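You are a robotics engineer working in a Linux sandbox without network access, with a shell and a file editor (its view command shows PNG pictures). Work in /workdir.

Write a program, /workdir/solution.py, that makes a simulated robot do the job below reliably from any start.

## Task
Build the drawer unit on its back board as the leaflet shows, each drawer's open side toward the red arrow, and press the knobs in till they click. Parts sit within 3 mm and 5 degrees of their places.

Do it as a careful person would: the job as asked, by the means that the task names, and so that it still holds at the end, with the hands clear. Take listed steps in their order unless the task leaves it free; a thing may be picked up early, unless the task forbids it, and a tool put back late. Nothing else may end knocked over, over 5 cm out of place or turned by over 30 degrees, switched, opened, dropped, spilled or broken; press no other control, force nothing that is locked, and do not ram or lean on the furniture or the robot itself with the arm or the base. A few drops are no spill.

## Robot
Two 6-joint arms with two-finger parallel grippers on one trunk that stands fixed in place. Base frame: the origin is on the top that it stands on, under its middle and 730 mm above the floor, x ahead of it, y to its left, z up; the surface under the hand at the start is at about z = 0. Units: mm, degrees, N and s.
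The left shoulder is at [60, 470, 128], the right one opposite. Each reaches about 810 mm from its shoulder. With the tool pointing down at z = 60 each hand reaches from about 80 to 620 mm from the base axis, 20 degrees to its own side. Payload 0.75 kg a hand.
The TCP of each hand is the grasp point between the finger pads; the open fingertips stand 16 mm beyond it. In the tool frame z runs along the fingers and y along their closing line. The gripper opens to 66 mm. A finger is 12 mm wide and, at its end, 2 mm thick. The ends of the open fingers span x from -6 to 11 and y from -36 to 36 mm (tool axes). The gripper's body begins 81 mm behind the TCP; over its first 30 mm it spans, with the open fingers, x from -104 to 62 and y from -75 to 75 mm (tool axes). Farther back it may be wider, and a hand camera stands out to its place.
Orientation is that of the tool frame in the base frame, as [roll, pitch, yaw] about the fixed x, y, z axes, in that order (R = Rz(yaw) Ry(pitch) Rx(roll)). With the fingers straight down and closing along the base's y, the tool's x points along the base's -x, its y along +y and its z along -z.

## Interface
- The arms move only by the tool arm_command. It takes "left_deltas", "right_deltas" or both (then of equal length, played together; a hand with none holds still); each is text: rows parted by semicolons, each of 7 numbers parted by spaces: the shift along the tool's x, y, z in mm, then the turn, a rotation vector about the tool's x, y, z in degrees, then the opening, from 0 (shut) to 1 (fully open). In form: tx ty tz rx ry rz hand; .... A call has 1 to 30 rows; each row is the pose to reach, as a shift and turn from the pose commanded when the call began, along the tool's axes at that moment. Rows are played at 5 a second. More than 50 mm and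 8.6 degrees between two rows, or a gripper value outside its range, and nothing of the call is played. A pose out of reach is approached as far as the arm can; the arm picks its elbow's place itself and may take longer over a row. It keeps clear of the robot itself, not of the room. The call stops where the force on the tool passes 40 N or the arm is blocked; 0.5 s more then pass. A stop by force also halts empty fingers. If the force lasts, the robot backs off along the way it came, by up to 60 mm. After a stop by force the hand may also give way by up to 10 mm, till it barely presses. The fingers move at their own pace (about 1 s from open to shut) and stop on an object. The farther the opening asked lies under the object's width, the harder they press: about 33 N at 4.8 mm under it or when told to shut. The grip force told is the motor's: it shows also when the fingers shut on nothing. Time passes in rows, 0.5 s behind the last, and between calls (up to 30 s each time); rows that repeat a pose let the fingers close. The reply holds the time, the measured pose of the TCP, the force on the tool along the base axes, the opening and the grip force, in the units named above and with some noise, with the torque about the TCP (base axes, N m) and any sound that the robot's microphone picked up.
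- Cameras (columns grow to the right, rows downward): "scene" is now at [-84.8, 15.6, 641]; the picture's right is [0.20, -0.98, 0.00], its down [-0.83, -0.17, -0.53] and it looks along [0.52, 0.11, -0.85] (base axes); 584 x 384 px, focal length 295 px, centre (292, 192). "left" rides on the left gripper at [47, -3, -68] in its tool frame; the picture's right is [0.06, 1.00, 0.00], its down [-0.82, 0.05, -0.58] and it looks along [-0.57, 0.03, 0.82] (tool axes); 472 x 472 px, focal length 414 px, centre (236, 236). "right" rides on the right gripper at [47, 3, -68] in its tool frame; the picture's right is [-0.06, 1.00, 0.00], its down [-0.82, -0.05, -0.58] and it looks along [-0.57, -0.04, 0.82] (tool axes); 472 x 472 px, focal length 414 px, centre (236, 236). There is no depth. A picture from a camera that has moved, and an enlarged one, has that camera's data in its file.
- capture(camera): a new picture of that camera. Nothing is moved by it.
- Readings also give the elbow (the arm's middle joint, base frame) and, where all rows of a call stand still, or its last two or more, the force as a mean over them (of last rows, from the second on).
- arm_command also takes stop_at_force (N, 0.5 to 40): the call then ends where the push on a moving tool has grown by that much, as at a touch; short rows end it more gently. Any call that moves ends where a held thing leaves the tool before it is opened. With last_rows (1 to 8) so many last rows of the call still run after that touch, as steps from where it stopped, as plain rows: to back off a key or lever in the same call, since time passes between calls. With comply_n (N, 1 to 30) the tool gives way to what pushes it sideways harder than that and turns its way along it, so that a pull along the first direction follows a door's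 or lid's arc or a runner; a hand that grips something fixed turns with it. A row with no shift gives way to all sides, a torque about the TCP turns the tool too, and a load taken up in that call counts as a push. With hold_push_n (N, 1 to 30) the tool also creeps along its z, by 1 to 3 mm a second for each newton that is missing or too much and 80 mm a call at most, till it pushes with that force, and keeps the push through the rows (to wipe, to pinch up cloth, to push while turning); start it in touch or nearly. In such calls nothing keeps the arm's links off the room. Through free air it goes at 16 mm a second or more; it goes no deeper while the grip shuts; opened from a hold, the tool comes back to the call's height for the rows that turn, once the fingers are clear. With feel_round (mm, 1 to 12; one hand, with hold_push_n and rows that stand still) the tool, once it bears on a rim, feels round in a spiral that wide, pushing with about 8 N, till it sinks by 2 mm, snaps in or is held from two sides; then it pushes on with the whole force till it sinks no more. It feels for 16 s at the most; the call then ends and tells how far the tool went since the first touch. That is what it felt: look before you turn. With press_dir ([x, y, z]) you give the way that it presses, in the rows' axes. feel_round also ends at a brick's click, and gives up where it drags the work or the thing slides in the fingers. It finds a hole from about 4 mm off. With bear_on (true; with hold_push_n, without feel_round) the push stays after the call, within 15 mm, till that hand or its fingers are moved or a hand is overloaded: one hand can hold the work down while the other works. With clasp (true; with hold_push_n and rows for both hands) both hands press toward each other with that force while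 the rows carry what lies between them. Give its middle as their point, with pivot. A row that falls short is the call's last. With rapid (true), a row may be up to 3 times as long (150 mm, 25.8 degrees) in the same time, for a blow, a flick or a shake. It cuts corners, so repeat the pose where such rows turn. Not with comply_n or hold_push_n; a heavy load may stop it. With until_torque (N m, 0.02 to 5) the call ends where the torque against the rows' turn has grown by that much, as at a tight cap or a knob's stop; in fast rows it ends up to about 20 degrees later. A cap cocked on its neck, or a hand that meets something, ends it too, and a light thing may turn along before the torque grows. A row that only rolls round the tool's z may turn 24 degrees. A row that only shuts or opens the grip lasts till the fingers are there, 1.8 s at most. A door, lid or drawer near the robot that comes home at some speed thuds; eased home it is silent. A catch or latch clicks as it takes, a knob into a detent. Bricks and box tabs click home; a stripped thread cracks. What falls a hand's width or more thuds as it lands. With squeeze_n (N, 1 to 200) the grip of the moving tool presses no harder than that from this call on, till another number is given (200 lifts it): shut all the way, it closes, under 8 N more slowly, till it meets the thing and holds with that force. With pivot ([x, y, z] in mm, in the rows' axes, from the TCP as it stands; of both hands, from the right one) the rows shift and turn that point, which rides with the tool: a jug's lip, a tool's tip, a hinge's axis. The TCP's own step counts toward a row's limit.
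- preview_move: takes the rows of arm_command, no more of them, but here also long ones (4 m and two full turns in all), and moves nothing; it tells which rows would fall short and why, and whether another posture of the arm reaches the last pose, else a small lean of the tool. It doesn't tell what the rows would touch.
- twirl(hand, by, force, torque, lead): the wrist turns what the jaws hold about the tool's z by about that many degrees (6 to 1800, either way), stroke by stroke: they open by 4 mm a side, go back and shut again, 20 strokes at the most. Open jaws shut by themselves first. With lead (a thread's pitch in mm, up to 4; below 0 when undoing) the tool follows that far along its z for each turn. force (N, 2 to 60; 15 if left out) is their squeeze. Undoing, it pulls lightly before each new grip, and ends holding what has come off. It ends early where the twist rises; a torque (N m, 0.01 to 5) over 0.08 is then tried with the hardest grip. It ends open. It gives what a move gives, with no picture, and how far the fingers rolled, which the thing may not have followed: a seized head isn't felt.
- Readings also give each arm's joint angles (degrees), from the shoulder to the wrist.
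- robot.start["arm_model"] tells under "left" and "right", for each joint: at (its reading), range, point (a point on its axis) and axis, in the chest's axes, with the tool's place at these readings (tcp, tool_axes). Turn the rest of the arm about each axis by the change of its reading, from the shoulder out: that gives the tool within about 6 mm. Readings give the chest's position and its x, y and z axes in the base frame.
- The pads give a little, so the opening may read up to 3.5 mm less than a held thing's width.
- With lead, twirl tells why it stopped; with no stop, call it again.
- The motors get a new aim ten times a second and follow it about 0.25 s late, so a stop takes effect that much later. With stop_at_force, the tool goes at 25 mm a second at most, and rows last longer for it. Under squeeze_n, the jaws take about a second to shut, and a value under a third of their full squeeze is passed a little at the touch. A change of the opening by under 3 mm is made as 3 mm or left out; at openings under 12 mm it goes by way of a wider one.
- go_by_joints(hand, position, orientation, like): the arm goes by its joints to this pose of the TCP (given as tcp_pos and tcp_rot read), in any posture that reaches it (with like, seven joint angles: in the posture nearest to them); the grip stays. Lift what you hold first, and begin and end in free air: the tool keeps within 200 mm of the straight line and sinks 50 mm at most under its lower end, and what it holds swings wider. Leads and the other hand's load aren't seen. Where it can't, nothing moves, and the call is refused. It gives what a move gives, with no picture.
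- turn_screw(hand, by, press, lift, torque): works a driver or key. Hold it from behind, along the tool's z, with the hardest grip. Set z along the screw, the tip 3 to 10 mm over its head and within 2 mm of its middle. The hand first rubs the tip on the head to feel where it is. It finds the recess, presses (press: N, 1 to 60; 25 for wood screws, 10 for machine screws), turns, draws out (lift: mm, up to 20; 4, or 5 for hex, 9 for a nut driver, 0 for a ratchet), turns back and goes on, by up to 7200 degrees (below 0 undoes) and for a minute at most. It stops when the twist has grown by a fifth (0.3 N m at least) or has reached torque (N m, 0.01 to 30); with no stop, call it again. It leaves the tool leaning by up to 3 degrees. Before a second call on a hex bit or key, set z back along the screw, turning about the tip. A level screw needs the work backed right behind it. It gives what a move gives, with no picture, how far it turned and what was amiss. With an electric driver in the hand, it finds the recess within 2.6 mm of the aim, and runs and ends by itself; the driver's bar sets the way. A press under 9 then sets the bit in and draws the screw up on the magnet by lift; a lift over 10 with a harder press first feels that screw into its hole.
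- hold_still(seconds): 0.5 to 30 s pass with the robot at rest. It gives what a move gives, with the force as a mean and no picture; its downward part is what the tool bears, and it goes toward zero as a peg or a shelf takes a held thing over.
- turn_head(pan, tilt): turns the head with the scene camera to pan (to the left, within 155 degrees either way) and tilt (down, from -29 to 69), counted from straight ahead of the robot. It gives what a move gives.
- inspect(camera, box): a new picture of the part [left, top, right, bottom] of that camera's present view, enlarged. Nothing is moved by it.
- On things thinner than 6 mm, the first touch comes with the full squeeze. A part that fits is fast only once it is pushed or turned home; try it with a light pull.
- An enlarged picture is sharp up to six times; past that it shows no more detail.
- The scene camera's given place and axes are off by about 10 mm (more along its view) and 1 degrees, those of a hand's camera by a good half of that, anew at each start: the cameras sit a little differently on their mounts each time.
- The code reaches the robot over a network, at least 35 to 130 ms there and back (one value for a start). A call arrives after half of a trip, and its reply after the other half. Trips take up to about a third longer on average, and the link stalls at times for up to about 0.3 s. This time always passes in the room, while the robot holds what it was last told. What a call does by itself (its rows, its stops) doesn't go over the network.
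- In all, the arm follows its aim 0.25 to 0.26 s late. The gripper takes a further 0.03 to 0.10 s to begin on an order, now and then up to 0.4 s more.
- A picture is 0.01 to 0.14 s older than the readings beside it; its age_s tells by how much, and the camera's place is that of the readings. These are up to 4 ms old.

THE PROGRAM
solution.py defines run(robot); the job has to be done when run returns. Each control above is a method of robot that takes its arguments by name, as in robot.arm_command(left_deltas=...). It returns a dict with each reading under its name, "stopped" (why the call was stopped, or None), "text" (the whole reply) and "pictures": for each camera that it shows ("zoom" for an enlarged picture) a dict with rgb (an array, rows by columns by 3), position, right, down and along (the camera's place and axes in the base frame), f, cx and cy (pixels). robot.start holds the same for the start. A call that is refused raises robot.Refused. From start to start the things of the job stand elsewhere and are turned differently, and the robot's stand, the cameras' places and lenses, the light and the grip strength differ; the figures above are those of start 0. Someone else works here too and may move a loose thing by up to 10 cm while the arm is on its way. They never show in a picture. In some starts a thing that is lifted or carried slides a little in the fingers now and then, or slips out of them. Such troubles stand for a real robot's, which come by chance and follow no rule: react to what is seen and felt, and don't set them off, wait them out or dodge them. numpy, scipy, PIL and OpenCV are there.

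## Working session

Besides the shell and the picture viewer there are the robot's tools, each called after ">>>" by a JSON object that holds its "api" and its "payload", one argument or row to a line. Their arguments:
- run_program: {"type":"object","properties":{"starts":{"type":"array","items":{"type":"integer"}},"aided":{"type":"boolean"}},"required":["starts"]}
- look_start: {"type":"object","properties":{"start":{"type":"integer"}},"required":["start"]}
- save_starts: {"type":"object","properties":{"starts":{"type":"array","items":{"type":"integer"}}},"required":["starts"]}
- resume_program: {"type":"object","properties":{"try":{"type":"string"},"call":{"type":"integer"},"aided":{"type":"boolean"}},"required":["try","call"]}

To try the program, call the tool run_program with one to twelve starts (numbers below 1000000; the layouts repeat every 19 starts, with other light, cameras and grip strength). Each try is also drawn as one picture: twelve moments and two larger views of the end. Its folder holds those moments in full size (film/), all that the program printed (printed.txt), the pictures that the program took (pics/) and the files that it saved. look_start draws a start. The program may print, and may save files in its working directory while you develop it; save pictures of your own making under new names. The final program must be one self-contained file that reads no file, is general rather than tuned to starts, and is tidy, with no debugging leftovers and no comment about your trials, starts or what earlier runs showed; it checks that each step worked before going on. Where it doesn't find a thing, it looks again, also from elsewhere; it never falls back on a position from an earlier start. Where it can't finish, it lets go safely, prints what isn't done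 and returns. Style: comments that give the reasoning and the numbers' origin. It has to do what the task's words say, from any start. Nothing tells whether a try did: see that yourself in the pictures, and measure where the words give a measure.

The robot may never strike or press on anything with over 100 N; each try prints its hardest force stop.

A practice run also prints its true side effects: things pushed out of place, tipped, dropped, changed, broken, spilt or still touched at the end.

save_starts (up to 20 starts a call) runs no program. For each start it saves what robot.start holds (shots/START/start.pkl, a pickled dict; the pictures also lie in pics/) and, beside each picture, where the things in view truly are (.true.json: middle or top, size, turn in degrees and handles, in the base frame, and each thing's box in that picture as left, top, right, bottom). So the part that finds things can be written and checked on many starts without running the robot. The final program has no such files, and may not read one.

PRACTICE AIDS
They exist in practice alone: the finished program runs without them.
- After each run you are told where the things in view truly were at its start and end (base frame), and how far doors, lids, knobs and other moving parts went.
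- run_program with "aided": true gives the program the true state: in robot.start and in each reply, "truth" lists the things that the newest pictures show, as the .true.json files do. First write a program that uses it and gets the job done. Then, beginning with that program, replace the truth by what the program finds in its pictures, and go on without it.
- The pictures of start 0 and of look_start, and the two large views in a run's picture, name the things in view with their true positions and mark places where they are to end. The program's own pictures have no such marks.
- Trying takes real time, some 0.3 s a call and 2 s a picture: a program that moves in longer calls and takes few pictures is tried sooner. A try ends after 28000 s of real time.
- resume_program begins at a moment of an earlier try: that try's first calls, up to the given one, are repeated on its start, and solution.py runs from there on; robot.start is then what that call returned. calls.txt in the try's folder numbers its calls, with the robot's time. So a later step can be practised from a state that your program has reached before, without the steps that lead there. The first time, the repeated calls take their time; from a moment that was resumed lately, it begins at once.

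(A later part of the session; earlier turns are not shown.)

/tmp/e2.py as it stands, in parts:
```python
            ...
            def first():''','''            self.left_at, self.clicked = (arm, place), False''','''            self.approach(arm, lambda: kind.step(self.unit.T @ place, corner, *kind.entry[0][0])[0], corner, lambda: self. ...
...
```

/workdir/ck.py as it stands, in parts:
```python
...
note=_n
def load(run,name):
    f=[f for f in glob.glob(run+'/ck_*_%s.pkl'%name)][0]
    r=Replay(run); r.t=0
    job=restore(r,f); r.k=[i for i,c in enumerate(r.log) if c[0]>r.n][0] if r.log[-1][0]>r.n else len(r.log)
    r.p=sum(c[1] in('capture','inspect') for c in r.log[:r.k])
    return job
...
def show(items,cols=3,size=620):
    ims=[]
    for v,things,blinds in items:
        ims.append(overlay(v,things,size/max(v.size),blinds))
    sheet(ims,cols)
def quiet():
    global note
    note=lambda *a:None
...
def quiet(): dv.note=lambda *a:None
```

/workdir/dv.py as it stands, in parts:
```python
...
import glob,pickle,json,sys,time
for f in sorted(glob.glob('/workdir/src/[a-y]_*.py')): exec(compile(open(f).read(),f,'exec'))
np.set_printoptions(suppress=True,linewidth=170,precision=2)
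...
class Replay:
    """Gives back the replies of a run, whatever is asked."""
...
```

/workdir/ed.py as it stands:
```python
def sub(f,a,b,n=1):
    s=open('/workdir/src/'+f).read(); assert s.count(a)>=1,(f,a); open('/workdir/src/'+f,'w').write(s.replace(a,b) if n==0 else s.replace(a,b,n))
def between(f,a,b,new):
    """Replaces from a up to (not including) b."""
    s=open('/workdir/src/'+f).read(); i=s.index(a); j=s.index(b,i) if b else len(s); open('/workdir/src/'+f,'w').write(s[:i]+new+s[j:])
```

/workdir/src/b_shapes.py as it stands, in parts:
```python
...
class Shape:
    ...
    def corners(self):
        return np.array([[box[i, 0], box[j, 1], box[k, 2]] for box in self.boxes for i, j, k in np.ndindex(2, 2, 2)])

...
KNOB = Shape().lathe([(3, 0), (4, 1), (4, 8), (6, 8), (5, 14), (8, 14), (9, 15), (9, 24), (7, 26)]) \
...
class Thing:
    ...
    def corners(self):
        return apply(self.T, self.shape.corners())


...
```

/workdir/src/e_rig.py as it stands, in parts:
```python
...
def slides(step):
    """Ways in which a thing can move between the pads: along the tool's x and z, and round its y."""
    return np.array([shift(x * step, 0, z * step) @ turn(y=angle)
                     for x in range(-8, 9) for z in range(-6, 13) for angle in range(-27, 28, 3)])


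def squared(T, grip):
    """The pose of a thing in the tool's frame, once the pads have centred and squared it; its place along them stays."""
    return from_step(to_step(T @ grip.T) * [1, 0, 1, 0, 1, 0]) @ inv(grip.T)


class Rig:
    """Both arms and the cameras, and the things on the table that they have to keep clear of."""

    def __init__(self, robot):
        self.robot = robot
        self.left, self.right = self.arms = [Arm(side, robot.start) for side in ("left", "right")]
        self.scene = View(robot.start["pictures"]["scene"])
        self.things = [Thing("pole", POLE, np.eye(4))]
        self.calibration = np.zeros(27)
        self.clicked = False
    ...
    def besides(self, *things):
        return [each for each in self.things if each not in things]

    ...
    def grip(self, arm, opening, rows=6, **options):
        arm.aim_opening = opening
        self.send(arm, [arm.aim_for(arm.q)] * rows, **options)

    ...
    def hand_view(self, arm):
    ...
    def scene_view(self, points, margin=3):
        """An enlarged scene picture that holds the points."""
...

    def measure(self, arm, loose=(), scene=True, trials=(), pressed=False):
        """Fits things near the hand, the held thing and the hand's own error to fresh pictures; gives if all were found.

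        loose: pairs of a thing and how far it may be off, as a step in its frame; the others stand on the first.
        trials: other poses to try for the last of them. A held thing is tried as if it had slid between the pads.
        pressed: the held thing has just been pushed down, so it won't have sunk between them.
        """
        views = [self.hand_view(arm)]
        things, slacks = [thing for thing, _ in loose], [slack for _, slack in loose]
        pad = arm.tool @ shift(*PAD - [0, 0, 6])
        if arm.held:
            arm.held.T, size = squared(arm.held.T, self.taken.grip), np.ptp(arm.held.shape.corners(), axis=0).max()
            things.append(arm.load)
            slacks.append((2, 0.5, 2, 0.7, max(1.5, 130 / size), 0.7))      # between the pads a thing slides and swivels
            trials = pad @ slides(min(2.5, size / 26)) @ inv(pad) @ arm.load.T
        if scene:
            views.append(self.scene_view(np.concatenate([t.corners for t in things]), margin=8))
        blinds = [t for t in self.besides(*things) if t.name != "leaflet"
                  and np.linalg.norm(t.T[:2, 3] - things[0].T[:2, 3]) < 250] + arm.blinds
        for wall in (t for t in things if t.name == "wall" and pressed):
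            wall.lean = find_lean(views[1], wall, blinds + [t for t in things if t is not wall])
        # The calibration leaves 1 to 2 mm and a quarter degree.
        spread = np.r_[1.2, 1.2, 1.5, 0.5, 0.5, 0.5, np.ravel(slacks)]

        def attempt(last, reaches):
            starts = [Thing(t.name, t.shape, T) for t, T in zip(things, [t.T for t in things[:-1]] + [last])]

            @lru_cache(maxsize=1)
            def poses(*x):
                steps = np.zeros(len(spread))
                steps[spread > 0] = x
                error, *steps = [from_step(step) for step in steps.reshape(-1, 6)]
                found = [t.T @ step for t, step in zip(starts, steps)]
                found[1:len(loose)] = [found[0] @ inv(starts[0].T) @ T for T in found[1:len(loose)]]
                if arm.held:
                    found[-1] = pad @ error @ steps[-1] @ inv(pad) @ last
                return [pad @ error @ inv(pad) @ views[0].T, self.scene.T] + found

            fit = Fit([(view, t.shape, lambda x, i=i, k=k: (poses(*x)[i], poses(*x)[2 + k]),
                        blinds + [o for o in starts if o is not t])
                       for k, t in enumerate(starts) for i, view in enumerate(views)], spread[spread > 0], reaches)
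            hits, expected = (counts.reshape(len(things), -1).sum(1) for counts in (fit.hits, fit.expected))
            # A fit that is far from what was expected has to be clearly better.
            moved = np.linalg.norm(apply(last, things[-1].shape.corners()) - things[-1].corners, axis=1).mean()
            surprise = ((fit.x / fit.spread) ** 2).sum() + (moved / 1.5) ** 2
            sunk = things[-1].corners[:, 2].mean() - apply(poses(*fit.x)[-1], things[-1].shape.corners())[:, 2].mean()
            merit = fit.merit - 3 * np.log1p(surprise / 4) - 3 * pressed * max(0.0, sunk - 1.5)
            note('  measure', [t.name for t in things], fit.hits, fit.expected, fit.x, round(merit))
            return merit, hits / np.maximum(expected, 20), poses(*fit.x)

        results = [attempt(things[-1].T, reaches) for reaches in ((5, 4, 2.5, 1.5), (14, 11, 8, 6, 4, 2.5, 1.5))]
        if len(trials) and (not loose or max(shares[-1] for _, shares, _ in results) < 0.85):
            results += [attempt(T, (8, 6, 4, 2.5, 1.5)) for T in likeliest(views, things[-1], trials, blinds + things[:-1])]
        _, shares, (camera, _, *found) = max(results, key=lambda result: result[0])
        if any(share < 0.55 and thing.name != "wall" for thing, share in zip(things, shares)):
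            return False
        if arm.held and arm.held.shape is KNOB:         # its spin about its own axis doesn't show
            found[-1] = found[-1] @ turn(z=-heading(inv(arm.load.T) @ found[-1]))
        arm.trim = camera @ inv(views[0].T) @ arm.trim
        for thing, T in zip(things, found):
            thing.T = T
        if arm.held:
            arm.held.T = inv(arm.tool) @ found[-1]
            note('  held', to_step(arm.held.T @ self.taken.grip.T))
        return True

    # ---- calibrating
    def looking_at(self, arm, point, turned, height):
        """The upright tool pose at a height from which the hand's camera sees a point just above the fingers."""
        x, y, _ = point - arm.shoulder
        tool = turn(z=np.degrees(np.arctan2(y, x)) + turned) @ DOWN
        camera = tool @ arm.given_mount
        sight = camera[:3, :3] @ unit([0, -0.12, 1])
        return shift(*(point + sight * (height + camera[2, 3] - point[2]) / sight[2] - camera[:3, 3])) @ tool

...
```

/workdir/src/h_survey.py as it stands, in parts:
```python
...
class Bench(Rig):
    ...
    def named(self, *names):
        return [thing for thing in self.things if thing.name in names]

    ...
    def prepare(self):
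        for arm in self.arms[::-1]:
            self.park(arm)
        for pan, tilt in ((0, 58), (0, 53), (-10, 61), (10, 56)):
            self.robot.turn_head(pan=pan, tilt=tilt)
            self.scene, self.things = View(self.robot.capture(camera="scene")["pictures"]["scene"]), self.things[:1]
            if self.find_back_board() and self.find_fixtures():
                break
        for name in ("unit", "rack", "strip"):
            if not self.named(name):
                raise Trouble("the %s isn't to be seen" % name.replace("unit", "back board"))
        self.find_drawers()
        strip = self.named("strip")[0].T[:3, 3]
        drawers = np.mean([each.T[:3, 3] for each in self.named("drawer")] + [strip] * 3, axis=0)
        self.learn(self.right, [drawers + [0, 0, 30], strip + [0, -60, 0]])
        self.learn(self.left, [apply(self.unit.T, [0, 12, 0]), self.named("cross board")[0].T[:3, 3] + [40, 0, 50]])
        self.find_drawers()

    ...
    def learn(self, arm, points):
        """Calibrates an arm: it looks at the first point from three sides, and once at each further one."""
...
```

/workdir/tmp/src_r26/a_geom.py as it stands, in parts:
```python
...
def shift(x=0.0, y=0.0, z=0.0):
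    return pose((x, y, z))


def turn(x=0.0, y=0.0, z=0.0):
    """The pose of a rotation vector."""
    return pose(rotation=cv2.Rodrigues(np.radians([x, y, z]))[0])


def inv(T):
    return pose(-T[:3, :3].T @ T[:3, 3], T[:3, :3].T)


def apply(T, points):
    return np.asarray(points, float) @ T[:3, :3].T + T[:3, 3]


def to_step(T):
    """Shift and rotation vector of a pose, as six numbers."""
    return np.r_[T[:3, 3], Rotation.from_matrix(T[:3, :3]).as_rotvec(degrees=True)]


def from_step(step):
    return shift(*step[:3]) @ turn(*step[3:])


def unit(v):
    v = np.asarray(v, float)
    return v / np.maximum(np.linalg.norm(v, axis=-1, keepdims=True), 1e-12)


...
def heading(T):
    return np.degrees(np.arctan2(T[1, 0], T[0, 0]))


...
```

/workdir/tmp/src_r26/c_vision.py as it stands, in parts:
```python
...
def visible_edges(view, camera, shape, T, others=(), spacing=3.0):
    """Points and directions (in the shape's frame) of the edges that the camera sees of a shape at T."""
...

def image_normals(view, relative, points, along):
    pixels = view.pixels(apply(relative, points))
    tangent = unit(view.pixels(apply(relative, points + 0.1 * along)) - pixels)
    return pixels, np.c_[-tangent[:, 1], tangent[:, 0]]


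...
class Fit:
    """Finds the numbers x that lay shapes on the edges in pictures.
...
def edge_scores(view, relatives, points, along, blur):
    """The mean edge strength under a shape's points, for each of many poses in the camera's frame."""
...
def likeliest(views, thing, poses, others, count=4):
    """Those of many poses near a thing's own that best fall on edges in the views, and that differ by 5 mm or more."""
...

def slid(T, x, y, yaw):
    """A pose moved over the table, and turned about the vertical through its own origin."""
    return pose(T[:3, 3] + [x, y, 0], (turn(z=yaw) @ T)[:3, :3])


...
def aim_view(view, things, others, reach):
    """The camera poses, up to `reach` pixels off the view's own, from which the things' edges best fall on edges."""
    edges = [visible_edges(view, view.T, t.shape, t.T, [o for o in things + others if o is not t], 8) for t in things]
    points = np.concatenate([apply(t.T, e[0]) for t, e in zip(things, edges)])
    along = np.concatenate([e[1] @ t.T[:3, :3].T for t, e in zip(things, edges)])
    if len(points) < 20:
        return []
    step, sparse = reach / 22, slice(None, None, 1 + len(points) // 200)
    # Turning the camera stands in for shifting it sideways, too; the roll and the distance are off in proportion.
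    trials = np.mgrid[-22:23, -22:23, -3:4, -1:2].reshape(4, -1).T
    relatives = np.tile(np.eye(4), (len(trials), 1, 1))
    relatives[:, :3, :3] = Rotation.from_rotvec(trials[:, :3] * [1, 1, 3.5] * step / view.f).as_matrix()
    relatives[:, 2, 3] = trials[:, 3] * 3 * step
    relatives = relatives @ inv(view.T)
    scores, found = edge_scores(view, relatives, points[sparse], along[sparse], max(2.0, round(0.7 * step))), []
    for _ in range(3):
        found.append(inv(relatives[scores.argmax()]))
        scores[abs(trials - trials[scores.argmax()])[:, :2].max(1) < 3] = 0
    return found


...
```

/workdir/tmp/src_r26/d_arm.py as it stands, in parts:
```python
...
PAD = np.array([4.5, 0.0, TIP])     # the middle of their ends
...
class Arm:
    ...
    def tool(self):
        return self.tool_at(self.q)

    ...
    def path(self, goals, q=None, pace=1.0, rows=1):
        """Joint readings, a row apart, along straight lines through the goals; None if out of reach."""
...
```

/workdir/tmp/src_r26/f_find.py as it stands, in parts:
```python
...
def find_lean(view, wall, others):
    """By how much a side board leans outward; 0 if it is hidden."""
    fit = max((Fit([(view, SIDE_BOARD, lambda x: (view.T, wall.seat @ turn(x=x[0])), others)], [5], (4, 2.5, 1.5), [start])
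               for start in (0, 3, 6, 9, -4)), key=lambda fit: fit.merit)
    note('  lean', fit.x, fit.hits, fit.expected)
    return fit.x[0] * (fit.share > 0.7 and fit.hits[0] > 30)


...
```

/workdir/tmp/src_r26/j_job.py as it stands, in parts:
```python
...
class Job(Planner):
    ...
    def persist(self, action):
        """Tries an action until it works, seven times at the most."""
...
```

```bash
cd /workdir; export OMP_NUM_THREADS=1 OPENBLAS_NUM_THREADS=1; sed -i "s#^for f in sorted(glob.glob('/workdir/src/\[a-y\]_\*.py')): #import os\nfor f in sorted(glob.glob(os.environ.get('SRC','/workdir/src')+'/[a-y]_*.py')): #" dv.py; head -5 dv.py; ls tmp | head -40
cat > snap.py <<'E'
# SRC=old python3 snap.py RUN CK : replays one step and saves the state before each measure in tmp/snaps/
from ck import *
import ck as CK
quiet()
run,name=sys.argv[1:3]
job=load('runs/'+run,name); os.makedirs('tmp/snaps',exist_ok=True); me=job.measure; cwd=os.getcwd()
def measure(arm,loose=(),**k):
    r=job.robot; n=r.log[r.k][0]; del job.measure
    names = {id(v): kk for kk, v in vars(CK).items() if isinstance(v, (Shape, Kind))}
    class P(pickle.Pickler):
        def persistent_id(s, o): return 'robot' if o is r else names.get(id(o))
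        def reducer_override(s, o):
            if isinstance(o, View):
                d = dict(o.__dict__); d['maps'] = {}; d['rgb'] = d['rgb'].astype(np.uint8)
                return (_mkview, (d,))
            return NotImplemented
    with open('tmp/snaps/%s_%d.pkl'%(run,n),'wb') as f: P(f).dump((job,arm,loose,k))
    job.measure=measure
    return me(arm,loose,**k)
from ck import _mkview
job.measure=measure; job.robot.n=0
try:
    for _ in range(int(sys.argv[3]) if len(sys.argv)>3 else 1): job.persist(job.next_step)
except (KeyboardInterrupt,Trouble,AssertionError,IndexError) as e: print(repr(e))
E
ls runs/026_start49/ck* runs/026_start53/ck* runs/026_start40/ck* runs/026_start50/ck* | xargs -n1 basename | tr '\n' ' '
(SRC=tmp/src_r26 timeout 550 python3 snap.py 026_start54 s12 & SRC=tmp/src_r26 timeout 550 python3 snap.py 026_start54 s4; wait); ls tmp/snaps
```

```text
# offline helpers
import glob,pickle,json,sys,time
import os
for f in sorted(glob.glob(os.environ.get('SRC','/workdir/src')+'/[a-y]_*.py')): exec(compile(open(f).read(),f,'exec'))
np.set_printoptions(suppress=True,linewidth=170,precision=2)
a.png
b.png
bd
board.png
board_drops.pkl
cal0.pkl
cams.pkl
cur
drawer.png
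f_find_c12.py
fr.pkl
fr2.pkl
layouts.pkl
m0.png
m1.png
m12.png
m18.png
m2.png
m3.png
m6.png
o0.txt
o1.txt
o2.txt
prof
r1.py
r2.py
r3.py
r4.py
r5.py
src_c11
src_c3
src_c4
src_c5
src_r20
src_r21
src_r23
src_r26
srv.pkl
srv_left.pkl
srv_right.pkl
ck_032_ready.pkl ck_057_s0.pkl ck_089_s1.pkl ck_133_s2.pkl ck_170_s3.pkl ck_225_s4.pkl ck_260_s5.pkl ck_301_s6.pkl ck_331_s7.pkl ck_361_s8.pkl ck_386_s9.pkl ck_413_s10.pkl ck_437_s11.pkl ck_465_s12.pkl ck_509_s13.pkl ck_533_s14.pkl ck_579_s15.pkl ck_623_s16.pkl ck_717_s17.pkl ck_032_ready.pkl ck_063_s0.pkl ck_110_s1.pkl ck_159_s2.pkl ck_241_s3.pkl ck_305_s4.pkl ck_339_s5.pkl ck_417_s6.pkl ck_450_s7.pkl ck_478_s8.pkl ck_503_s9.pkl ck_537_s10.pkl ck_564_s11.pkl ck_589_s12.pkl ck_626_s13.pkl ck_649_s14.pkl ck_697_s15.pkl ck_742_s16.pkl ck_785_s17.pkl ck_810_s18.pkl ck_032_ready.pkl ck_056_s0.pkl ck_082_s1.pkl ck_128_s2.pkl ck_173_s3.pkl ck_210_s4.pkl ck_338_s5.pkl ck_388_s6.pkl ck_423_s7.pkl ck_449_s8.pkl ck_475_s9.pkl ck_503_s10.pkl ck_534_s11.pkl ck_568_s12.pkl ck_696_s13.pkl ck_721_s14.pkl ck_761_s15.pkl ck_822_s16.pkl ck_884_s17.pkl ck_928_s18.pkl ck_032_ready.pkl ck_081_s0.pkl ck_108_s1.pkl ck_168_s2.pkl ck_220_s3.pkl ck_259_s4.pkl ck_304_s5.pkl ck_390_s6.pkl ck_424_s7.pkl ck_454_s8.pkl ck_487_s9.pkl ck_521_s10.pkl ck_555_s11.pkl ck_582_s12.pkl ck_616_s13.pkl ck_643_s14.pkl ck_667_s15.pkl ck_714_s16.pkl ck_783_s17.pkl ck_842_s18.pkl Trouble('there is no room to set the knob down')
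026_start54_231.pkl
026_start54_236.pkl
026_start54_239.pkl
026_start54_242.pkl
026_start54_245.pkl
026_start54_248.pkl
026_start54_252.pkl
026_start54_256.pkl
026_start54_260.pkl
026_start54_265.pkl
026_start54_286.pkl
026_start54_289.pkl
026_start54_292.pkl
026_start54_296.pkl
026_start54_299.pkl
026_start54_302.pkl
026_start54_308.pkl
026_start54_313.pkl
026_start54_317.pkl
026_start54_320.pkl
026_start54_323.pkl
026_start54_326.pkl
026_start54_329.pkl
026_start54_333.pkl
026_start54_337.pkl
026_start54_341.pkl
026_start54_347.pkl
026_start54_351.pkl
026_start54_354.pkl
026_start54_357.pkl
026_start54_360.pkl
026_start54_363.pkl
026_start54_366.pkl
026_start54_369.pkl
026_start54_372.pkl
026_start54_376.pkl
026_start54_380.pkl
026_start54_625.pkl
026_start54_630.pkl
026_start54_633.pkl
026_start54_636.pkl
026_start54_639.pkl
026_start54_642.pkl
026_start54_645.pkl
026_start54_651.pkl
026_start54_654.pkl
026_start54_657.pkl
026_start54_660.pkl
026_start54_666.pkl
026_start54_669.pkl
026_start54_672.pkl
026_start54_675.pkl
026_start54_678.pkl
026_start54_681.pkl
026_start54_684.pkl
026_start54_690.pkl
026_start54_693.pkl
026_start54_696.pkl
026_start54_699.pkl
026_start54_702.pkl
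026_start54_705.pkl
026_start54_708.pkl
026_start54_715.pkl
026_start54_746.pkl
026_start54_751.pkl
026_start54_754.pkl
026_start54_757.pkl
026_start54_760.pkl
026_start54_763.pkl
026_start54_766.pkl
026_start54_769.pkl
026_start54_775.pkl
```

```bash
cd /workdir; export OMP_NUM_THREADS=1 OPENBLAS_NUM_THREADS=1; (for a in "026_start49 s14" "026_start53 s15" "026_start40 s14" "026_start50 s4"; do SRC=tmp/src_r26 python3 snap.py $a; done > tmp/o0.txt 2>&1 &) 
python3 - <<'E'
from ed import *
between('e_rig.py','    def measure(self, arm,','    # ---- calibrating','''    def measure(self, arm, loose=(), scene=True, trials=(), pressed=False):
        """Fits things near the hand, the held thing and the hand's own error to fresh pictures; gives if all were found.

        loose: pairs of a thing and how far it may be off, as a step in its frame; the others stand on the first.
        trials: other poses to try for the last of them. A held thing is tried as if it had slid between the pads.
        pressed: the held thing has just been pushed down, so it won't have sunk between them.
        """
        views, things, trim = [self.hand_view(arm)], [thing for thing, _ in loose], arm.trim
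        if arm.held:
            arm.held.T = squared(arm.held.T, self.taken.grip)
        if scene:
            views.append(self.scene_view(np.concatenate([t.corners for t in things + ([arm.load] if arm.held else [])]), margin=8))
        others = [t for t in self.besides(*things) if t.name != "leaflet"
                  and np.linalg.norm(t.T[:2, 3] - (things or [arm.load])[0].T[:2, 3]) < 250]
        blinds = others + arm.blinds + ([arm.load] if arm.held else [])
        for wall in (t for t in things if t.name == "wall" and pressed):
            wall.lean = find_lean(views[1], wall, blinds + [t for t in things if t is not wall])
        best = self.explain(arm, views, loose, others, trials, pressed)
        # Far from where it was calibrated, the hand may be off by more than a fit bridges.
        for offset in likeliest_shifts(views[0], things, blinds) if scene and best.near < 0.6 else ():
            arm.trim = shift(*offset) @ trim
            views[0].T = arm.tool @ arm.mount
            result = self.explain(arm, views, loose, others, trials, pressed)
            note('  shifted', offset, float(best.near), round(best.merit), float(result.near), round(result.merit))
            if result.merit - 3 * np.log1p(offset @ offset / 9) > best.merit and result.near > best.near + 0.1:
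                best = result
        arm.trim = trim
        if not best.found:
            return False
        camera, _, *poses = best.poses
        arm.trim = camera @ inv(arm.tool @ arm.mount) @ trim
        for thing, T in zip(things, poses):
            thing.T = T
        if arm.held:        # a knob's spin about its own axis doesn't show
            spin = heading(inv(arm.load.T) @ poses[-1]) * (arm.held.shape is KNOB)
            arm.held.T = inv(arm.tool) @ poses[-1] @ turn(z=-spin)
            note('  held', to_step(arm.held.T @ self.taken.grip.T))
        return True

    @staticmethod
    def explain(arm, views, loose, others, trials, pressed):
        """The best fit for `measure`, from where the hand is thought to be."""
        things, slacks = [thing for thing, _ in loose], [slack for _, slack in loose]
        pad, blinds = arm.tool @ shift(*PAD - [0, 0, 6]), others + arm.blinds
        if arm.held:
            size = np.ptp(arm.held.shape.corners(), axis=0).max()
            things.append(arm.load)
            slacks.append((2, 0.5, 2, 0.7, max(1.5, 130 / size), 0.7))      # between the pads a thing slides and swivels
            trials = pad @ slides(min(2.5, size / 26)) @ inv(pad) @ arm.load.T
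        # The calibration leaves 1 to 2 mm and a quarter degree.
        spread = np.r_[1.2, 1.2, 1.5, 0.5, 0.5, 0.5, np.ravel(slacks)]

        def attempt(last, reaches):
            starts = [Thing(t.name, t.shape, T) for t, T in zip(things, [t.T for t in things[:-1]] + [last])]

            @lru_cache(maxsize=1)
            def poses(*x):
                steps = np.zeros(len(spread))
                steps[spread > 0] = x
                error, *steps = [from_step(step) for step in steps.reshape(-1, 6)]
                found = [t.T @ step for t, step in zip(starts, steps)]
                found[1:len(loose)] = [found[0] @ inv(starts[0].T) @ T for T in found[1:len(loose)]]
                if arm.held:
                    found[-1] = pad @ error @ steps[-1] @ inv(pad) @ last
                return [pad @ error @ inv(pad) @ views[0].T, views[-1].T] + found

            fit = Fit([(view, t.shape, lambda x, i=i, k=k: (poses(*x)[i], poses(*x)[2 + k]),
                        blinds + [o for o in starts if o is not t])
                       for k, t in enumerate(starts) for i, view in enumerate(views)], spread[spread > 0], reaches)
            hits, expected = (counts.reshape(len(things), -1) for counts in (fit.hits, fit.expected))
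            shares = hits.sum(1) / np.maximum(expected.sum(1), 20)
            near = hits[0, 0] / expected[0, 0] if loose and expected[0, 0] > 60 else 1.0
            # A fit that is far from what was expected has to be clearly better.
            moved = np.linalg.norm(apply(last, things[-1].shape.corners()) - things[-1].corners, axis=1).mean()
            surprise = ((fit.x / fit.spread) ** 2).sum() + (moved / 1.5) ** 2
            sunk = things[-1].corners[:, 2].mean() - apply(poses(*fit.x)[-1], things[-1].shape.corners())[:, 2].mean()
            merit = fit.merit - 3 * np.log1p(surprise / 4) - 3 * pressed * max(0.0, sunk - 1.5)
            note('  measure', [t.name for t in things], fit.hits, fit.expected, fit.x, round(merit))
            found = all(share > 0.55 or thing.name == "wall" for thing, share in zip(things, shares))
            return Explanation(merit, found, near, shares[-1], poses(*fit.x))

        results = [attempt(things[-1].T, reaches) for reaches in ((5, 4, 2.5, 1.5), (14, 11, 8, 6, 4, 2.5, 1.5))]
        if len(trials) and (not loose or max(result.last for result in results) < 0.85):
            results += [attempt(T, (8, 6, 4, 2.5, 1.5)) for T in likeliest(views, things[-1], trials, blinds + things[:-1])]
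        return max(results, key=lambda result: result.merit)

''')
sub('e_rig.py','''class Rig:
''','''# near, last: the shares of edges found, of the first thing by the hand's camera and of the last thing in all.
Explanation = namedtuple("Explanation", "merit found near last poses")


class Rig:
''')
sub('c_vision.py','''def slid(T, x, y, yaw):''','''def likeliest_shifts(view, things, others, count=3):
    """The shifts of a camera, by up to 10 mm each way and 4 mm apart, after which the things' edges best fall on edges."""
    points, along = edges_of(view, things, others, 5)
    offsets, sparse, found = np.mgrid[-10:11, -10:11, -10:11].reshape(3, -1).T, slice(None, None, 1 + len(points) // 200), []
    relatives = np.tile(inv(view.T), (len(offsets), 1, 1))
    relatives[:, :3, 3] -= offsets @ view.T[:3, :3]
    scores = edge_scores(view, relatives, points[sparse], along[sparse], 2.0)
    for _ in range(count):
        found.append(offsets[scores.argmax()])
        scores[np.linalg.norm(offsets - found[-1], axis=1) < 4] = 0
    return found


def slid(T, x, y, yaw):''')
sub('c_vision.py','''    edges = [visible_edges(view, view.T, t.shape, t.T, [o for o in things + others if o is not t], 8) for t in things]
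    points = np.concatenate([apply(t.T, e[0]) for t, e in zip(things, edges)])
    along = np.concatenate([e[1] @ t.T[:3, :3].T for t, e in zip(things, edges)])
''','''    points, along = edges_of(view, things, others, 8)
''')
sub('c_vision.py','''def image_normals(''','''def edges_of(view, things, others, spacing):
    """Points and directions, in the base frame, of the edges that a view shows of some things."""
    edges = [visible_edges(view, view.T, t.shape, t.T, [o for o in things + others if o is not t], spacing) for t in things]
    return (np.concatenate([apply(t.T, points) for t, (points, _) in zip(things, edges)]),
            np.concatenate([along @ t.T[:3, :3].T for t, (_, along) in zip(things, edges)]))


def image_normals(''')
E
cat > unsnap.py <<'E'
from ck import *
import ck as CK, dv
_logs={}
def unsnap(f):
    run,n=os.path.basename(f)[:-4].rsplit('_',1); n=int(n)
    if run not in _logs: _logs[run]=Replay('runs/'+run)
    r=_logs[run]; r.t=0; r.n=n
    class U(pickle.Unpickler):
        def persistent_load(s, k): return r if k == 'robot' else vars(CK)[k]
        def find_class(s, m, nn): return vars(CK)[nn] if nn in vars(CK) and not m.startswith(('numpy', 'builtins', 'scipy')) else super().find_class(m, nn)
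    job,arm,loose,k=U(open(f,'rb')).load()
    r.k=[i for i,c in enumerate(r.log) if c[0]>=n][0]; r.p=sum(c[1] in('capture','inspect') for c in r.log[:r.k])
    return job,arm,loose,k
if __name__=='__main__':
    ims=[]
    for f in sys.argv[1:]:
        job,arm,loose,k=unsnap(f)
        if not loose or not k.get('scene',True): continue
        dv.note=lambda *a: print('     ',*a[1:]) if a[0]=='  shifted' else None
        before=arm.tool; t=time.time(); hv=job.hand_view; vs=[]; job.hand_view=lambda a:(vs.append(hv(a)),vs[-1])[1]
        ok=job.measure(arm,loose,**k); print(f[10:],ok,arm.tool[:3,3]-before[:3,3],'%.1fs'%(time.time()-t))
        vs[0].T=arm.tool@arm.mount; ims.append((vs[0],[t for t,_ in loose]+([arm.load] if arm.held else []),arm.blinds))
    show(ims[:6])
E
python3 unsnap.py tmp/snaps/026_start54_{633,636,645,657,678,256,260,265,289,292,296}.pkl
```

```text
      [-7  0  1] 0.357429718875502 71 0.6161290322580645 127
      [-5  2 -4] 0.6161290322580645 127 0.6851851851851852 134
      [-6 -2  5] 0.6161290322580645 127 0.6112956810631229 130
026_start54_633.pkl True [-5.74  0.58  0.4 ] 10.6s
      [-7  0  1] 0.308411214953271 70 0.6763754045307443 139
      [-5  2 -3] 0.6763754045307443 139 0.6377358490566037 121
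      [-9 -2  6] 0.6763754045307443 139 0.463768115942029 108
026_start54_636.pkl True [-6.49  0.85  1.17] 9.8s
      [-4  2 -4] 0.20853080568720378 64 0.4519230769230769 101
      [-6  0  0] 0.4519230769230769 101 0.5066079295154186 122
      [-9 -3  7] 0.4519230769230769 101 0.41522491349480967 98
026_start54_645.pkl True [-5.22  2.76 -1.74] 13.0s
      [-7  0  0] 0.19902912621359223 65 0.5634920634920635 131
      [-5  2 -4] 0.5634920634920635 131 0.502283105022831 104
      [-9 -2  5] 0.5634920634920635 131 0.5106382978723404 120
026_start54_657.pkl True [-6.22  1.47  0.97] 12.5s
      [-5  0  0] 0.21393034825870647 70 0.5570776255707762 138
      [-3  2 -4] 0.5570776255707762 138 0.5051546391752577 110
      [-7 -2  4] 0.5570776255707762 138 0.508130081300813 119
026_start54_678.pkl True [-5.12  1.2   0.5 ] 14.2s
      [1 0 1] 0.35315985130111527 59 0.34099616858237547 58
      [3 2 4] 0.35315985130111527 59 0.40625 50
      [-2 -2 -4] 0.35315985130111527 59 0.6829268292682927 64
026_start54_256.pkl True [ 1.41 -1.56 -1.71] 28.3s
      [2 1 0] 0.3835125448028674 51 0.3770491803278688 39
      [8 4 5] 0.3835125448028674 51 0.2730627306273063 4
      [-2  1  0] 0.3835125448028674 51 0.3879598662207358 47
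026_start54_260.pkl True [ 0.8  -1.44 -1.94] 22.3s
026_start54_289.pkl True [-0.28 -0.56 -0.45] 0.4s
026_start54_292.pkl True [ 0.24  0.25 -1.07] 0.6s
026_start54_296.pkl True [-0.46  0.37 -0.55] 0.4s
```

View /workdir/tmp/a.png

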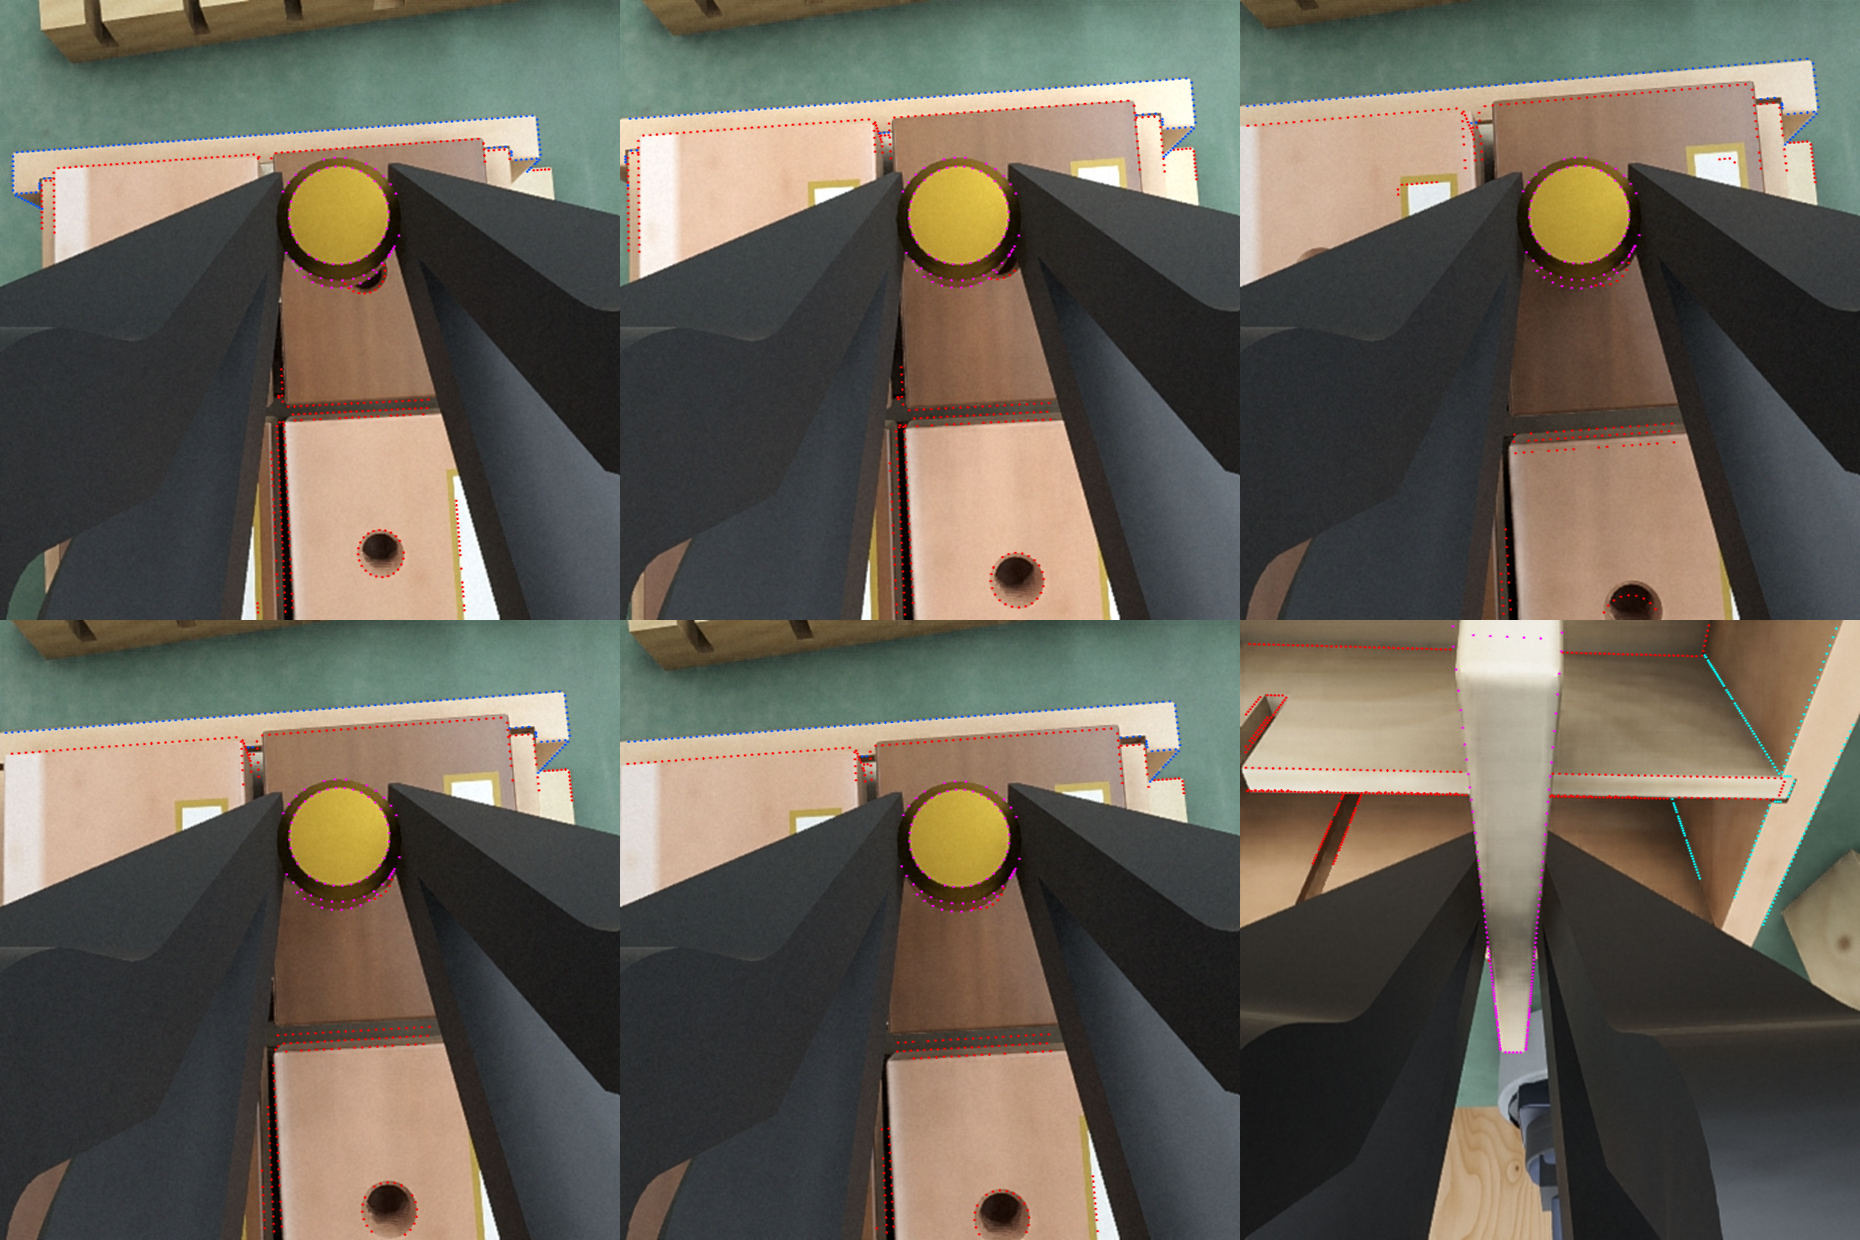

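```bash
cd /workdir; export OMP_NUM_THREADS=1 OPENBLAS_NUM_THREADS=1; python3 - <<'E'
from ed import *
between('e_rig.py','        best = self.explain(arm, views, loose, others, trials, pressed)','        arm.trim = trim\n','''        first = best = self.explain(arm, views, loose, others, trials, pressed)
        # Far from where it was calibrated, the hand may be off by more than a fit bridges.
        for offset in likeliest_shifts(views[0], things, blinds) if scene and first.near < 0.6 else ():
            arm.trim = shift(*offset) @ trim
            views[0].T = arm.tool @ arm.mount
            result = self.explain(arm, views, loose, others, trials, pressed)
            result = result._replace(merit=result.merit - 3 * np.log1p(offset @ offset / 9))
            note('  shifted', offset, float(first.near), round(first.merit), float(result.near), round(result.merit))
            if result.merit > best.merit and result.near > first.near + 0.1:
                best = result
''')
sub('h_survey.py','''        self.learn(self.right, [drawers + [0, 0, 30], strip + [0, -60, 0]])
        self.learn(self.left, [apply(self.unit.T, [0, 12, 0]), self.named("cross board")[0].T[:3, 3] + [40, 0, 50]])
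''','''        middle = apply(self.unit.T, [0, 12, 0])
        self.learn(self.right, [drawers + [0, 0, 30], strip + [0, -60, 0], middle])
        self.learn(self.left, [middle, self.named("cross board")[0].T[:3, 3] + [40, 0, 50]])
''')
E
awk '/checkpoint s4/{f=1} /checkpoint s5/{f=0} f' runs/026_start54/notes.txt | grep -v "measure\|lean \[" | cut -c1-200 | head -90; cat tmp/o0.txt
```

```text
checkpoint s4 after call 229 t 358.60
plan short divider None 5.66 ('left', array([208.75, 293.46,   8.  ]), 0, 6, False) t 358.60 call 229
  at grip [ 0.52  0.35 -0.59 -0.07  0.06 -0.06]
  width 5.30
  held [-0.68  0.24  0.8   0.18  0.12 -0.18]
insert short divider [(6, 31), (6, 31), (8, 27), (8, 27)] t 370.90
  held [-1.49  0.02  0.74  0.46  0.54  0.01]
  approach [-2.44  1.63 21.96]
  held [-1.47  0.03  0.56  0.35  0.74  0.07]
  approach [ 0.43 -0.43  3.92]
  played [ 1.02 -1.42 74.72 11.83  4.86 -0.52] [-5.6 13.2 -3.2]
  held [-0.96  0.    0.75  0.1   0.33 -0.05]
  off [-0.85  0.21 74.11 12.13  4.69 -0.32]
  played [-1.3  -0.02 72.18  0.49  0.25  0.03] [  5.6 -14.6   7.1]
  held [-0.25 -0.01  2.18 -0.13  1.33 -0.13]
  off [-4.7   0.87 70.68  0.6   1.81  0.18]
  played [ 1.44  0.38 65.62  0.05 -0.08 -0.22] [ 1.2 -6.1 10.8]
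  held [-2.56  0.1   3.61  0.28 10.8  -0.48]
  off [-13.31   1.27  65.38  -0.5    9.76   0.29]
  played [ 2.75  1.14 64.9   0.51 -0.03 -0.38] [ 0.  -3.  11.4]
  held [-7.01  0.31  5.6   1.02 30.78 -0.07]
  off [-30.66   3.06  66.52  -0.07  19.81  -0.87]
  played [-1.19  0.69 80.17  1.58  1.16 -0.07] [  9.  -12.7  14.8]
  held [-20.23   0.26   7.26   1.24  50.75  -0.04]
  off [-41.02   3.68  79.56   0.98  20.97  -0.02]
  held [-9.22  0.43  8.22  0.58 48.55 -0.04]
insert short divider [] t 447.70
TROUBLE the short divider can't be brought to its place t 447.70 call 266
again unit 0.76 [-0.32 -0.11  0.    0.    0.    0.01]
again short divider 0.95 [-0.04  0.03  0.    0.    0.   -0.05]
again drawer 0.92 [-0.01  0.01  0.    0.    0.   -0.1 ]
again drawer 0.99 [-0.   -0.01  0.    0.    0.    0.01]
again drawer 0.94 [ 0. -0.  0.  0.  0.  0.]
again drawer 0.99 [ 0.01 -0.    0.    0.    0.    0.02]
again drawer 0.98 [-0.02 -0.03  0.    0.    0.    0.02]
again drawer 0.97 [ 0.01 -0.    0.    0.    0.   -0.01]
drawers [(array([ 324., -127.]), -65, 'dark'), (array([ 443., -134.]), -90, 'pale'), (array([ 317., -257.]), -80, 'pale'), (array([ 133., -138.]), -118, 'pale'), (array([ 517., -223.]), 179, 'dark'), 
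insert short divider [] t 455.10
TROUBLE the short divider can't be brought to its place t 455.10 call 276
again unit 0.76 [-0.01  0.    0.    0.    0.    0.  ]
again short divider 0.95 [-0.  0.  0.  0.  0. -0.]
again drawer 0.91 [-0.    0.    0.    0.    0.   -0.01]
again drawer 0.99 [ 0.    0.    0.    0.    0.   -0.01]
again drawer 0.94 [0. 0. 0. 0. 0. 0.]
again drawer 0.99 [0. 0. 0. 0. 0. 0.]
again drawer 0.98 [-0.  0.  0.  0.  0. -0.]
again drawer 0.97 [ 0.  0.  0.  0.  0. -0.]
drawers [(array([ 324., -127.]), -65, 'dark'), (array([ 443., -134.]), -90, 'pale'), (array([ 317., -257.]), -80, 'pale'), (array([ 133., -138.]), -118, 'pale'), (array([ 517., -223.]), 179, 'dark'), 
  held [-9.02  0.11  7.44  0.29 47.54 -0.08]
  approach [ 0.46 -0.96 90.65]
  held [-9.14  0.26  7.29  0.21 47.46 -0.23]
  approach [ 0.56 -0.78  7.74]
  held [-9.16  0.02  6.98 -0.38 47.29  0.06]
  in slot [-0.31 -3.21 18.29 -0.09  0.13 -0.25]
  held [-9.52  0.02  6.93  0.06 47.01 -0.15]
  approach [ 1.57 -1.03 90.45]
  held [-9.13  0.15  7.11  0.06 47.28 -0.27]
  approach [0.31 0.66 7.25]
  held [-8.96  0.05  7.13  0.04 47.34 -0.37]
  in slot [-0.89  0.87  9.1  -0.16  0.31 -0.26]
  set down True [0.08 0.28 0.88 0.06 0.32 0.08]
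plan short divider None 6.27 ('left', array([249.75, 293.08,   8.  ]), 0, 6, False) t 490.30 call 306
  at grip [ 0.03  0.25 -0.36  0.15  0.11  0.01]
  width 5.30
  held [-2.69 -0.08  0.22 -0.17 -0.27 -0.01]
insert short divider [(7, 31), (7, 31), (8, 31), (8, 31)] t 501.70
  held [-0.71  0.04 -0.79 -0.07 -0.34 -0.1 ]
  approach [ 1.05  0.39 25.75]
  held [ 0.01  0.06 -0.98 -0.17 -0.65 -0.11]
  approach [ 1.83 -0.72  5.55]
  held [ 0.16  0.05 -0.89 -0.12 -0.88 -0.11]
  approach [ 0.5  -0.86  4.88]
  played [ -1.66  -0.68  78.15 -12.39   5.01   0.25] [-7.5 12.5 -2. ]
  held [-0.13 -0.02 -0.76 -0.55  1.23  0.44]
  off [  2.    -1.78  76.7  -12.85   2.73   0.11]
  played [-0.07 -0.08 72.51 -0.38 -0.46 -0.11] [  5.2 -10.4   3.8]
  held [ 0.41  0.1  -0.09 -0.41  1.73 -0.12]
  off [ 3.13 -0.86 71.73 -0.5  -0.69  0.42]
  played [ 0.02 -2.75 73.82 -1.19 -0.51 -0.19] [ 4.3 -9.  17.7]
  held [-0.87  0.13 -1.11  0.11  1.34 -0.23]
  off [ 2.96 -3.98 74.43 -0.45 -0.32 -0.08]
  played [ 0.36 -2.14 74.74 -0.89 -0.21 -0.08] [ 0.2 -4.3 12.6]
  held [-2.04  0.02 -1.01 -0.01  1.41 -0.26]
  off [ 3.42 -7.67 74.16 -0.67 -0.75  0.08]
  played [-0.48 -1.39 74.39 -0.47 -0.25 -0.07] [ 1.8 -4.4 12.5]
  held [-3.43 -0.01 -0.91 -0.11  1.89 -0.2 ]
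  off [  3.09 -10.4   73.88  -0.3   -1.29  -0.07]
  held [-3.39 -0.05 -0.88 -0.1   1.77 -0.06]
insert short divider [(5, 31), (5, 31), (10, 31), (10, 31)] t 585.30
  held [-1.22  0.03 -2.16  0.03  1.91 -0.11]
```

```bash
cd /workdir; export OMP_NUM_THREADS=1 OPENBLAS_NUM_THREADS=1; cat > offs.py <<'E'
import re,glob,sys,numpy as np
np.set_printoptions(suppress=True,linewidth=200,precision=1)
P={'cross':2,'long':2,'short':2,'side':1,'drawer':1,'knob':1}
res={}
for run in sys.argv[1:]:
  for f in sorted(glob.glob('runs/%03d_start*/notes.txt'%int(run))):
    cur=None
    for l in list(open(f))+['end']:
        if l.startswith(('insert','  seat','TROUBLE','  FAULT','end')) and cur:
            kind,offs=cur; offs=np.array(offs[P[kind]-1:]); cur=None
            if len(offs) and not l.startswith('  FAULT'): res.setdefault(kind,[]).append((f[5:16],l.split()[0],offs))
        if l.startswith('insert'): cur=(l.split()[1],[])
        if l.startswith('  off') and cur: cur[1].append(np.array(re.findall(r'\[([^\]]*)\]',l)[0].split(),float))
for kind,items in res.items():
    good=[o for _,e,o in items if e=='seat']
    m=np.array([abs(o).max(0) for o in good]); first=np.array([abs(o[0]) for o in good])
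    print(kind,len(good),'max',m.max(0),'p90',np.percentile(m,90,axis=0),'first max',first.max(0),'rounds',np.bincount([len(o) for o in good]))
    for n,e,o in items:
        if e!='seat' or abs(o[:,[0,1,3,4]]).max()>3 and kind!='knob':
            print('   ',n,e,' '.join(str(x[:5]) for x in o))
E
python3 offs.py 23 26
```

```text
side 29 max [1.9 0.6 1.6 1.1 0.8 0.5] p90 [0.9 0.5 0.8 0.7 0.4 0.3] first max [1.9 0.6 1.6 1.1 0.8 0.5] rounds [ 0 29]
cross 27 max [ 3.4  2.1 77.2  1.2  0.8  0.6] p90 [ 2.2  1.2 76.5  1.   0.7  0.4] first max [ 3.4  1.1 77.2  0.8  0.7  0.4] rounds [ 0  0  0  0  0 27]
    023_start26 seat [ 3.4 -1.1 70.8  0.3 -0.7] [ 0.8 -0.6 57.9  0.3  0. ] [-0.4 -1.2 44.1  0.6  0.1] [ 0.3  0.2 24.8  0.7  0.2] [-0.3  0.8  1.   0.9  0.1]
    023_start33 insert [-1.   0.1 76.5 -0.1  1.4] [-0.7 -0.2 64.8  0.4  0.2] [-1.3 -0.4 44.2  0.1  0.8] [ 0.4  0.5 40.1  0.6 -0.6] [ 0.4 -0.  35.8  0.2 -0.3] [-0.5 -0.6 22.   0.4  0.5] [ 1.  -3.9 14.   0.1 -2. ] [ 2.2 -0.1 14.3  1.3 -2.8]
    023_start33 TROUBLE [ 0.1 -0.3 75.5  0.1  0.2] [-1.3 -0.  63.1  0.5  0.3] [-2.1 -0.1 43.6  0.   1. ] [ 1.4 -0.2 38.9  0.5 -0.8] [ 0.2 -2.  24.2  0.6 -1.2] [ 1.1 -3.5 13.9  1.5 -2. ]
long 13 max [ 3.   1.  68.1  1.1  1.4  0.6] p90 [ 2.4  0.9 67.8  0.8  1.3  0.4] first max [ 2.5  0.8 68.1  0.6  1.4  0.4] rounds [ 0  0  0  0  0 11  0  2]
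    023_start47 insert [ 0.8  0.7 63.6 -0.4 -0.8] [-0.5  1.2 54.  -0.1  0.2] [-1.7  2.9 40.9  0.1  2. ] [ 1.3  0.8 37.1 -0.3 -0.7] [-0.4  1.6 20.5 -0.3 -0.3] [-0.5  0.8 16.8  0.1  0.1]
    023_start47 insert [ 4.1  0.6 60.2 -0.7 -3.5] [-1.5  1.5 48.8  0.4  0.8] [ 1.4  1.4 43.7  0.4 -0.4] [-1.3  1.8 38.   0.1  0.2] [ 1.6  0.5 32.5 -0.1 -1.2]
short 26 max [ 3.5  0.9 68.8  1.2  2.4  0.7] p90 [ 1.7  0.8 68.   0.7  1.2  0.6] first max [ 1.3  0.9 68.8  1.   2.4  0.5] rounds [ 0  0  0 20  4  1  1]
    023_start48 seat [-0.5 -0.7 66.4 -0.   0. ] [-0.5 -0.5 38.3  0.6 -0.1] [-3.5 -0.2 31.6  0.3 -0.5]
    026_start50 TROUBLE [-4.8  1.9 65.8 -0.3  6.3] [-11.6   3.6  63.9   0.7  10.2] [-17.    5.7  65.8   0.6  11.7]
    026_start54 insert [-4.7  0.9 70.7  0.6  1.8] [-13.3   1.3  65.4  -0.5   9.8] [-30.7   3.1  66.5  -0.1  19.8] [-41.    3.7  79.6   1.   21. ]
    026_start54 insert [ 3.1 -0.9 71.7 -0.5 -0.7] [ 3.  -4.  74.4 -0.5 -0.3] [ 3.4 -7.7 74.2 -0.7 -0.8] [  3.1 -10.4  73.9  -0.3  -1.3]
drawer 78 max [ 3.4  2.2 68.8  1.   1.6  0.7] p90 [ 2.   1.4 66.   0.5  0.8  0.5] first max [ 3.4  2.2 68.8  1.   1.6  0.6] rounds [ 0  0 77  1]
    023_start46 seat [ 3.4  1.2 61.9  0.  -1.6] [ 0.5  0.7  7.  -0.3  1.2]
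knob 72 max [2.2 1.6 5.1 1.  1.7 1.1] p90 [1.3 0.7 1.8 0.5 1.  0.4] first max [2.2 1.6 5.1 1.  1.7 1.1] rounds [ 0 72]
```

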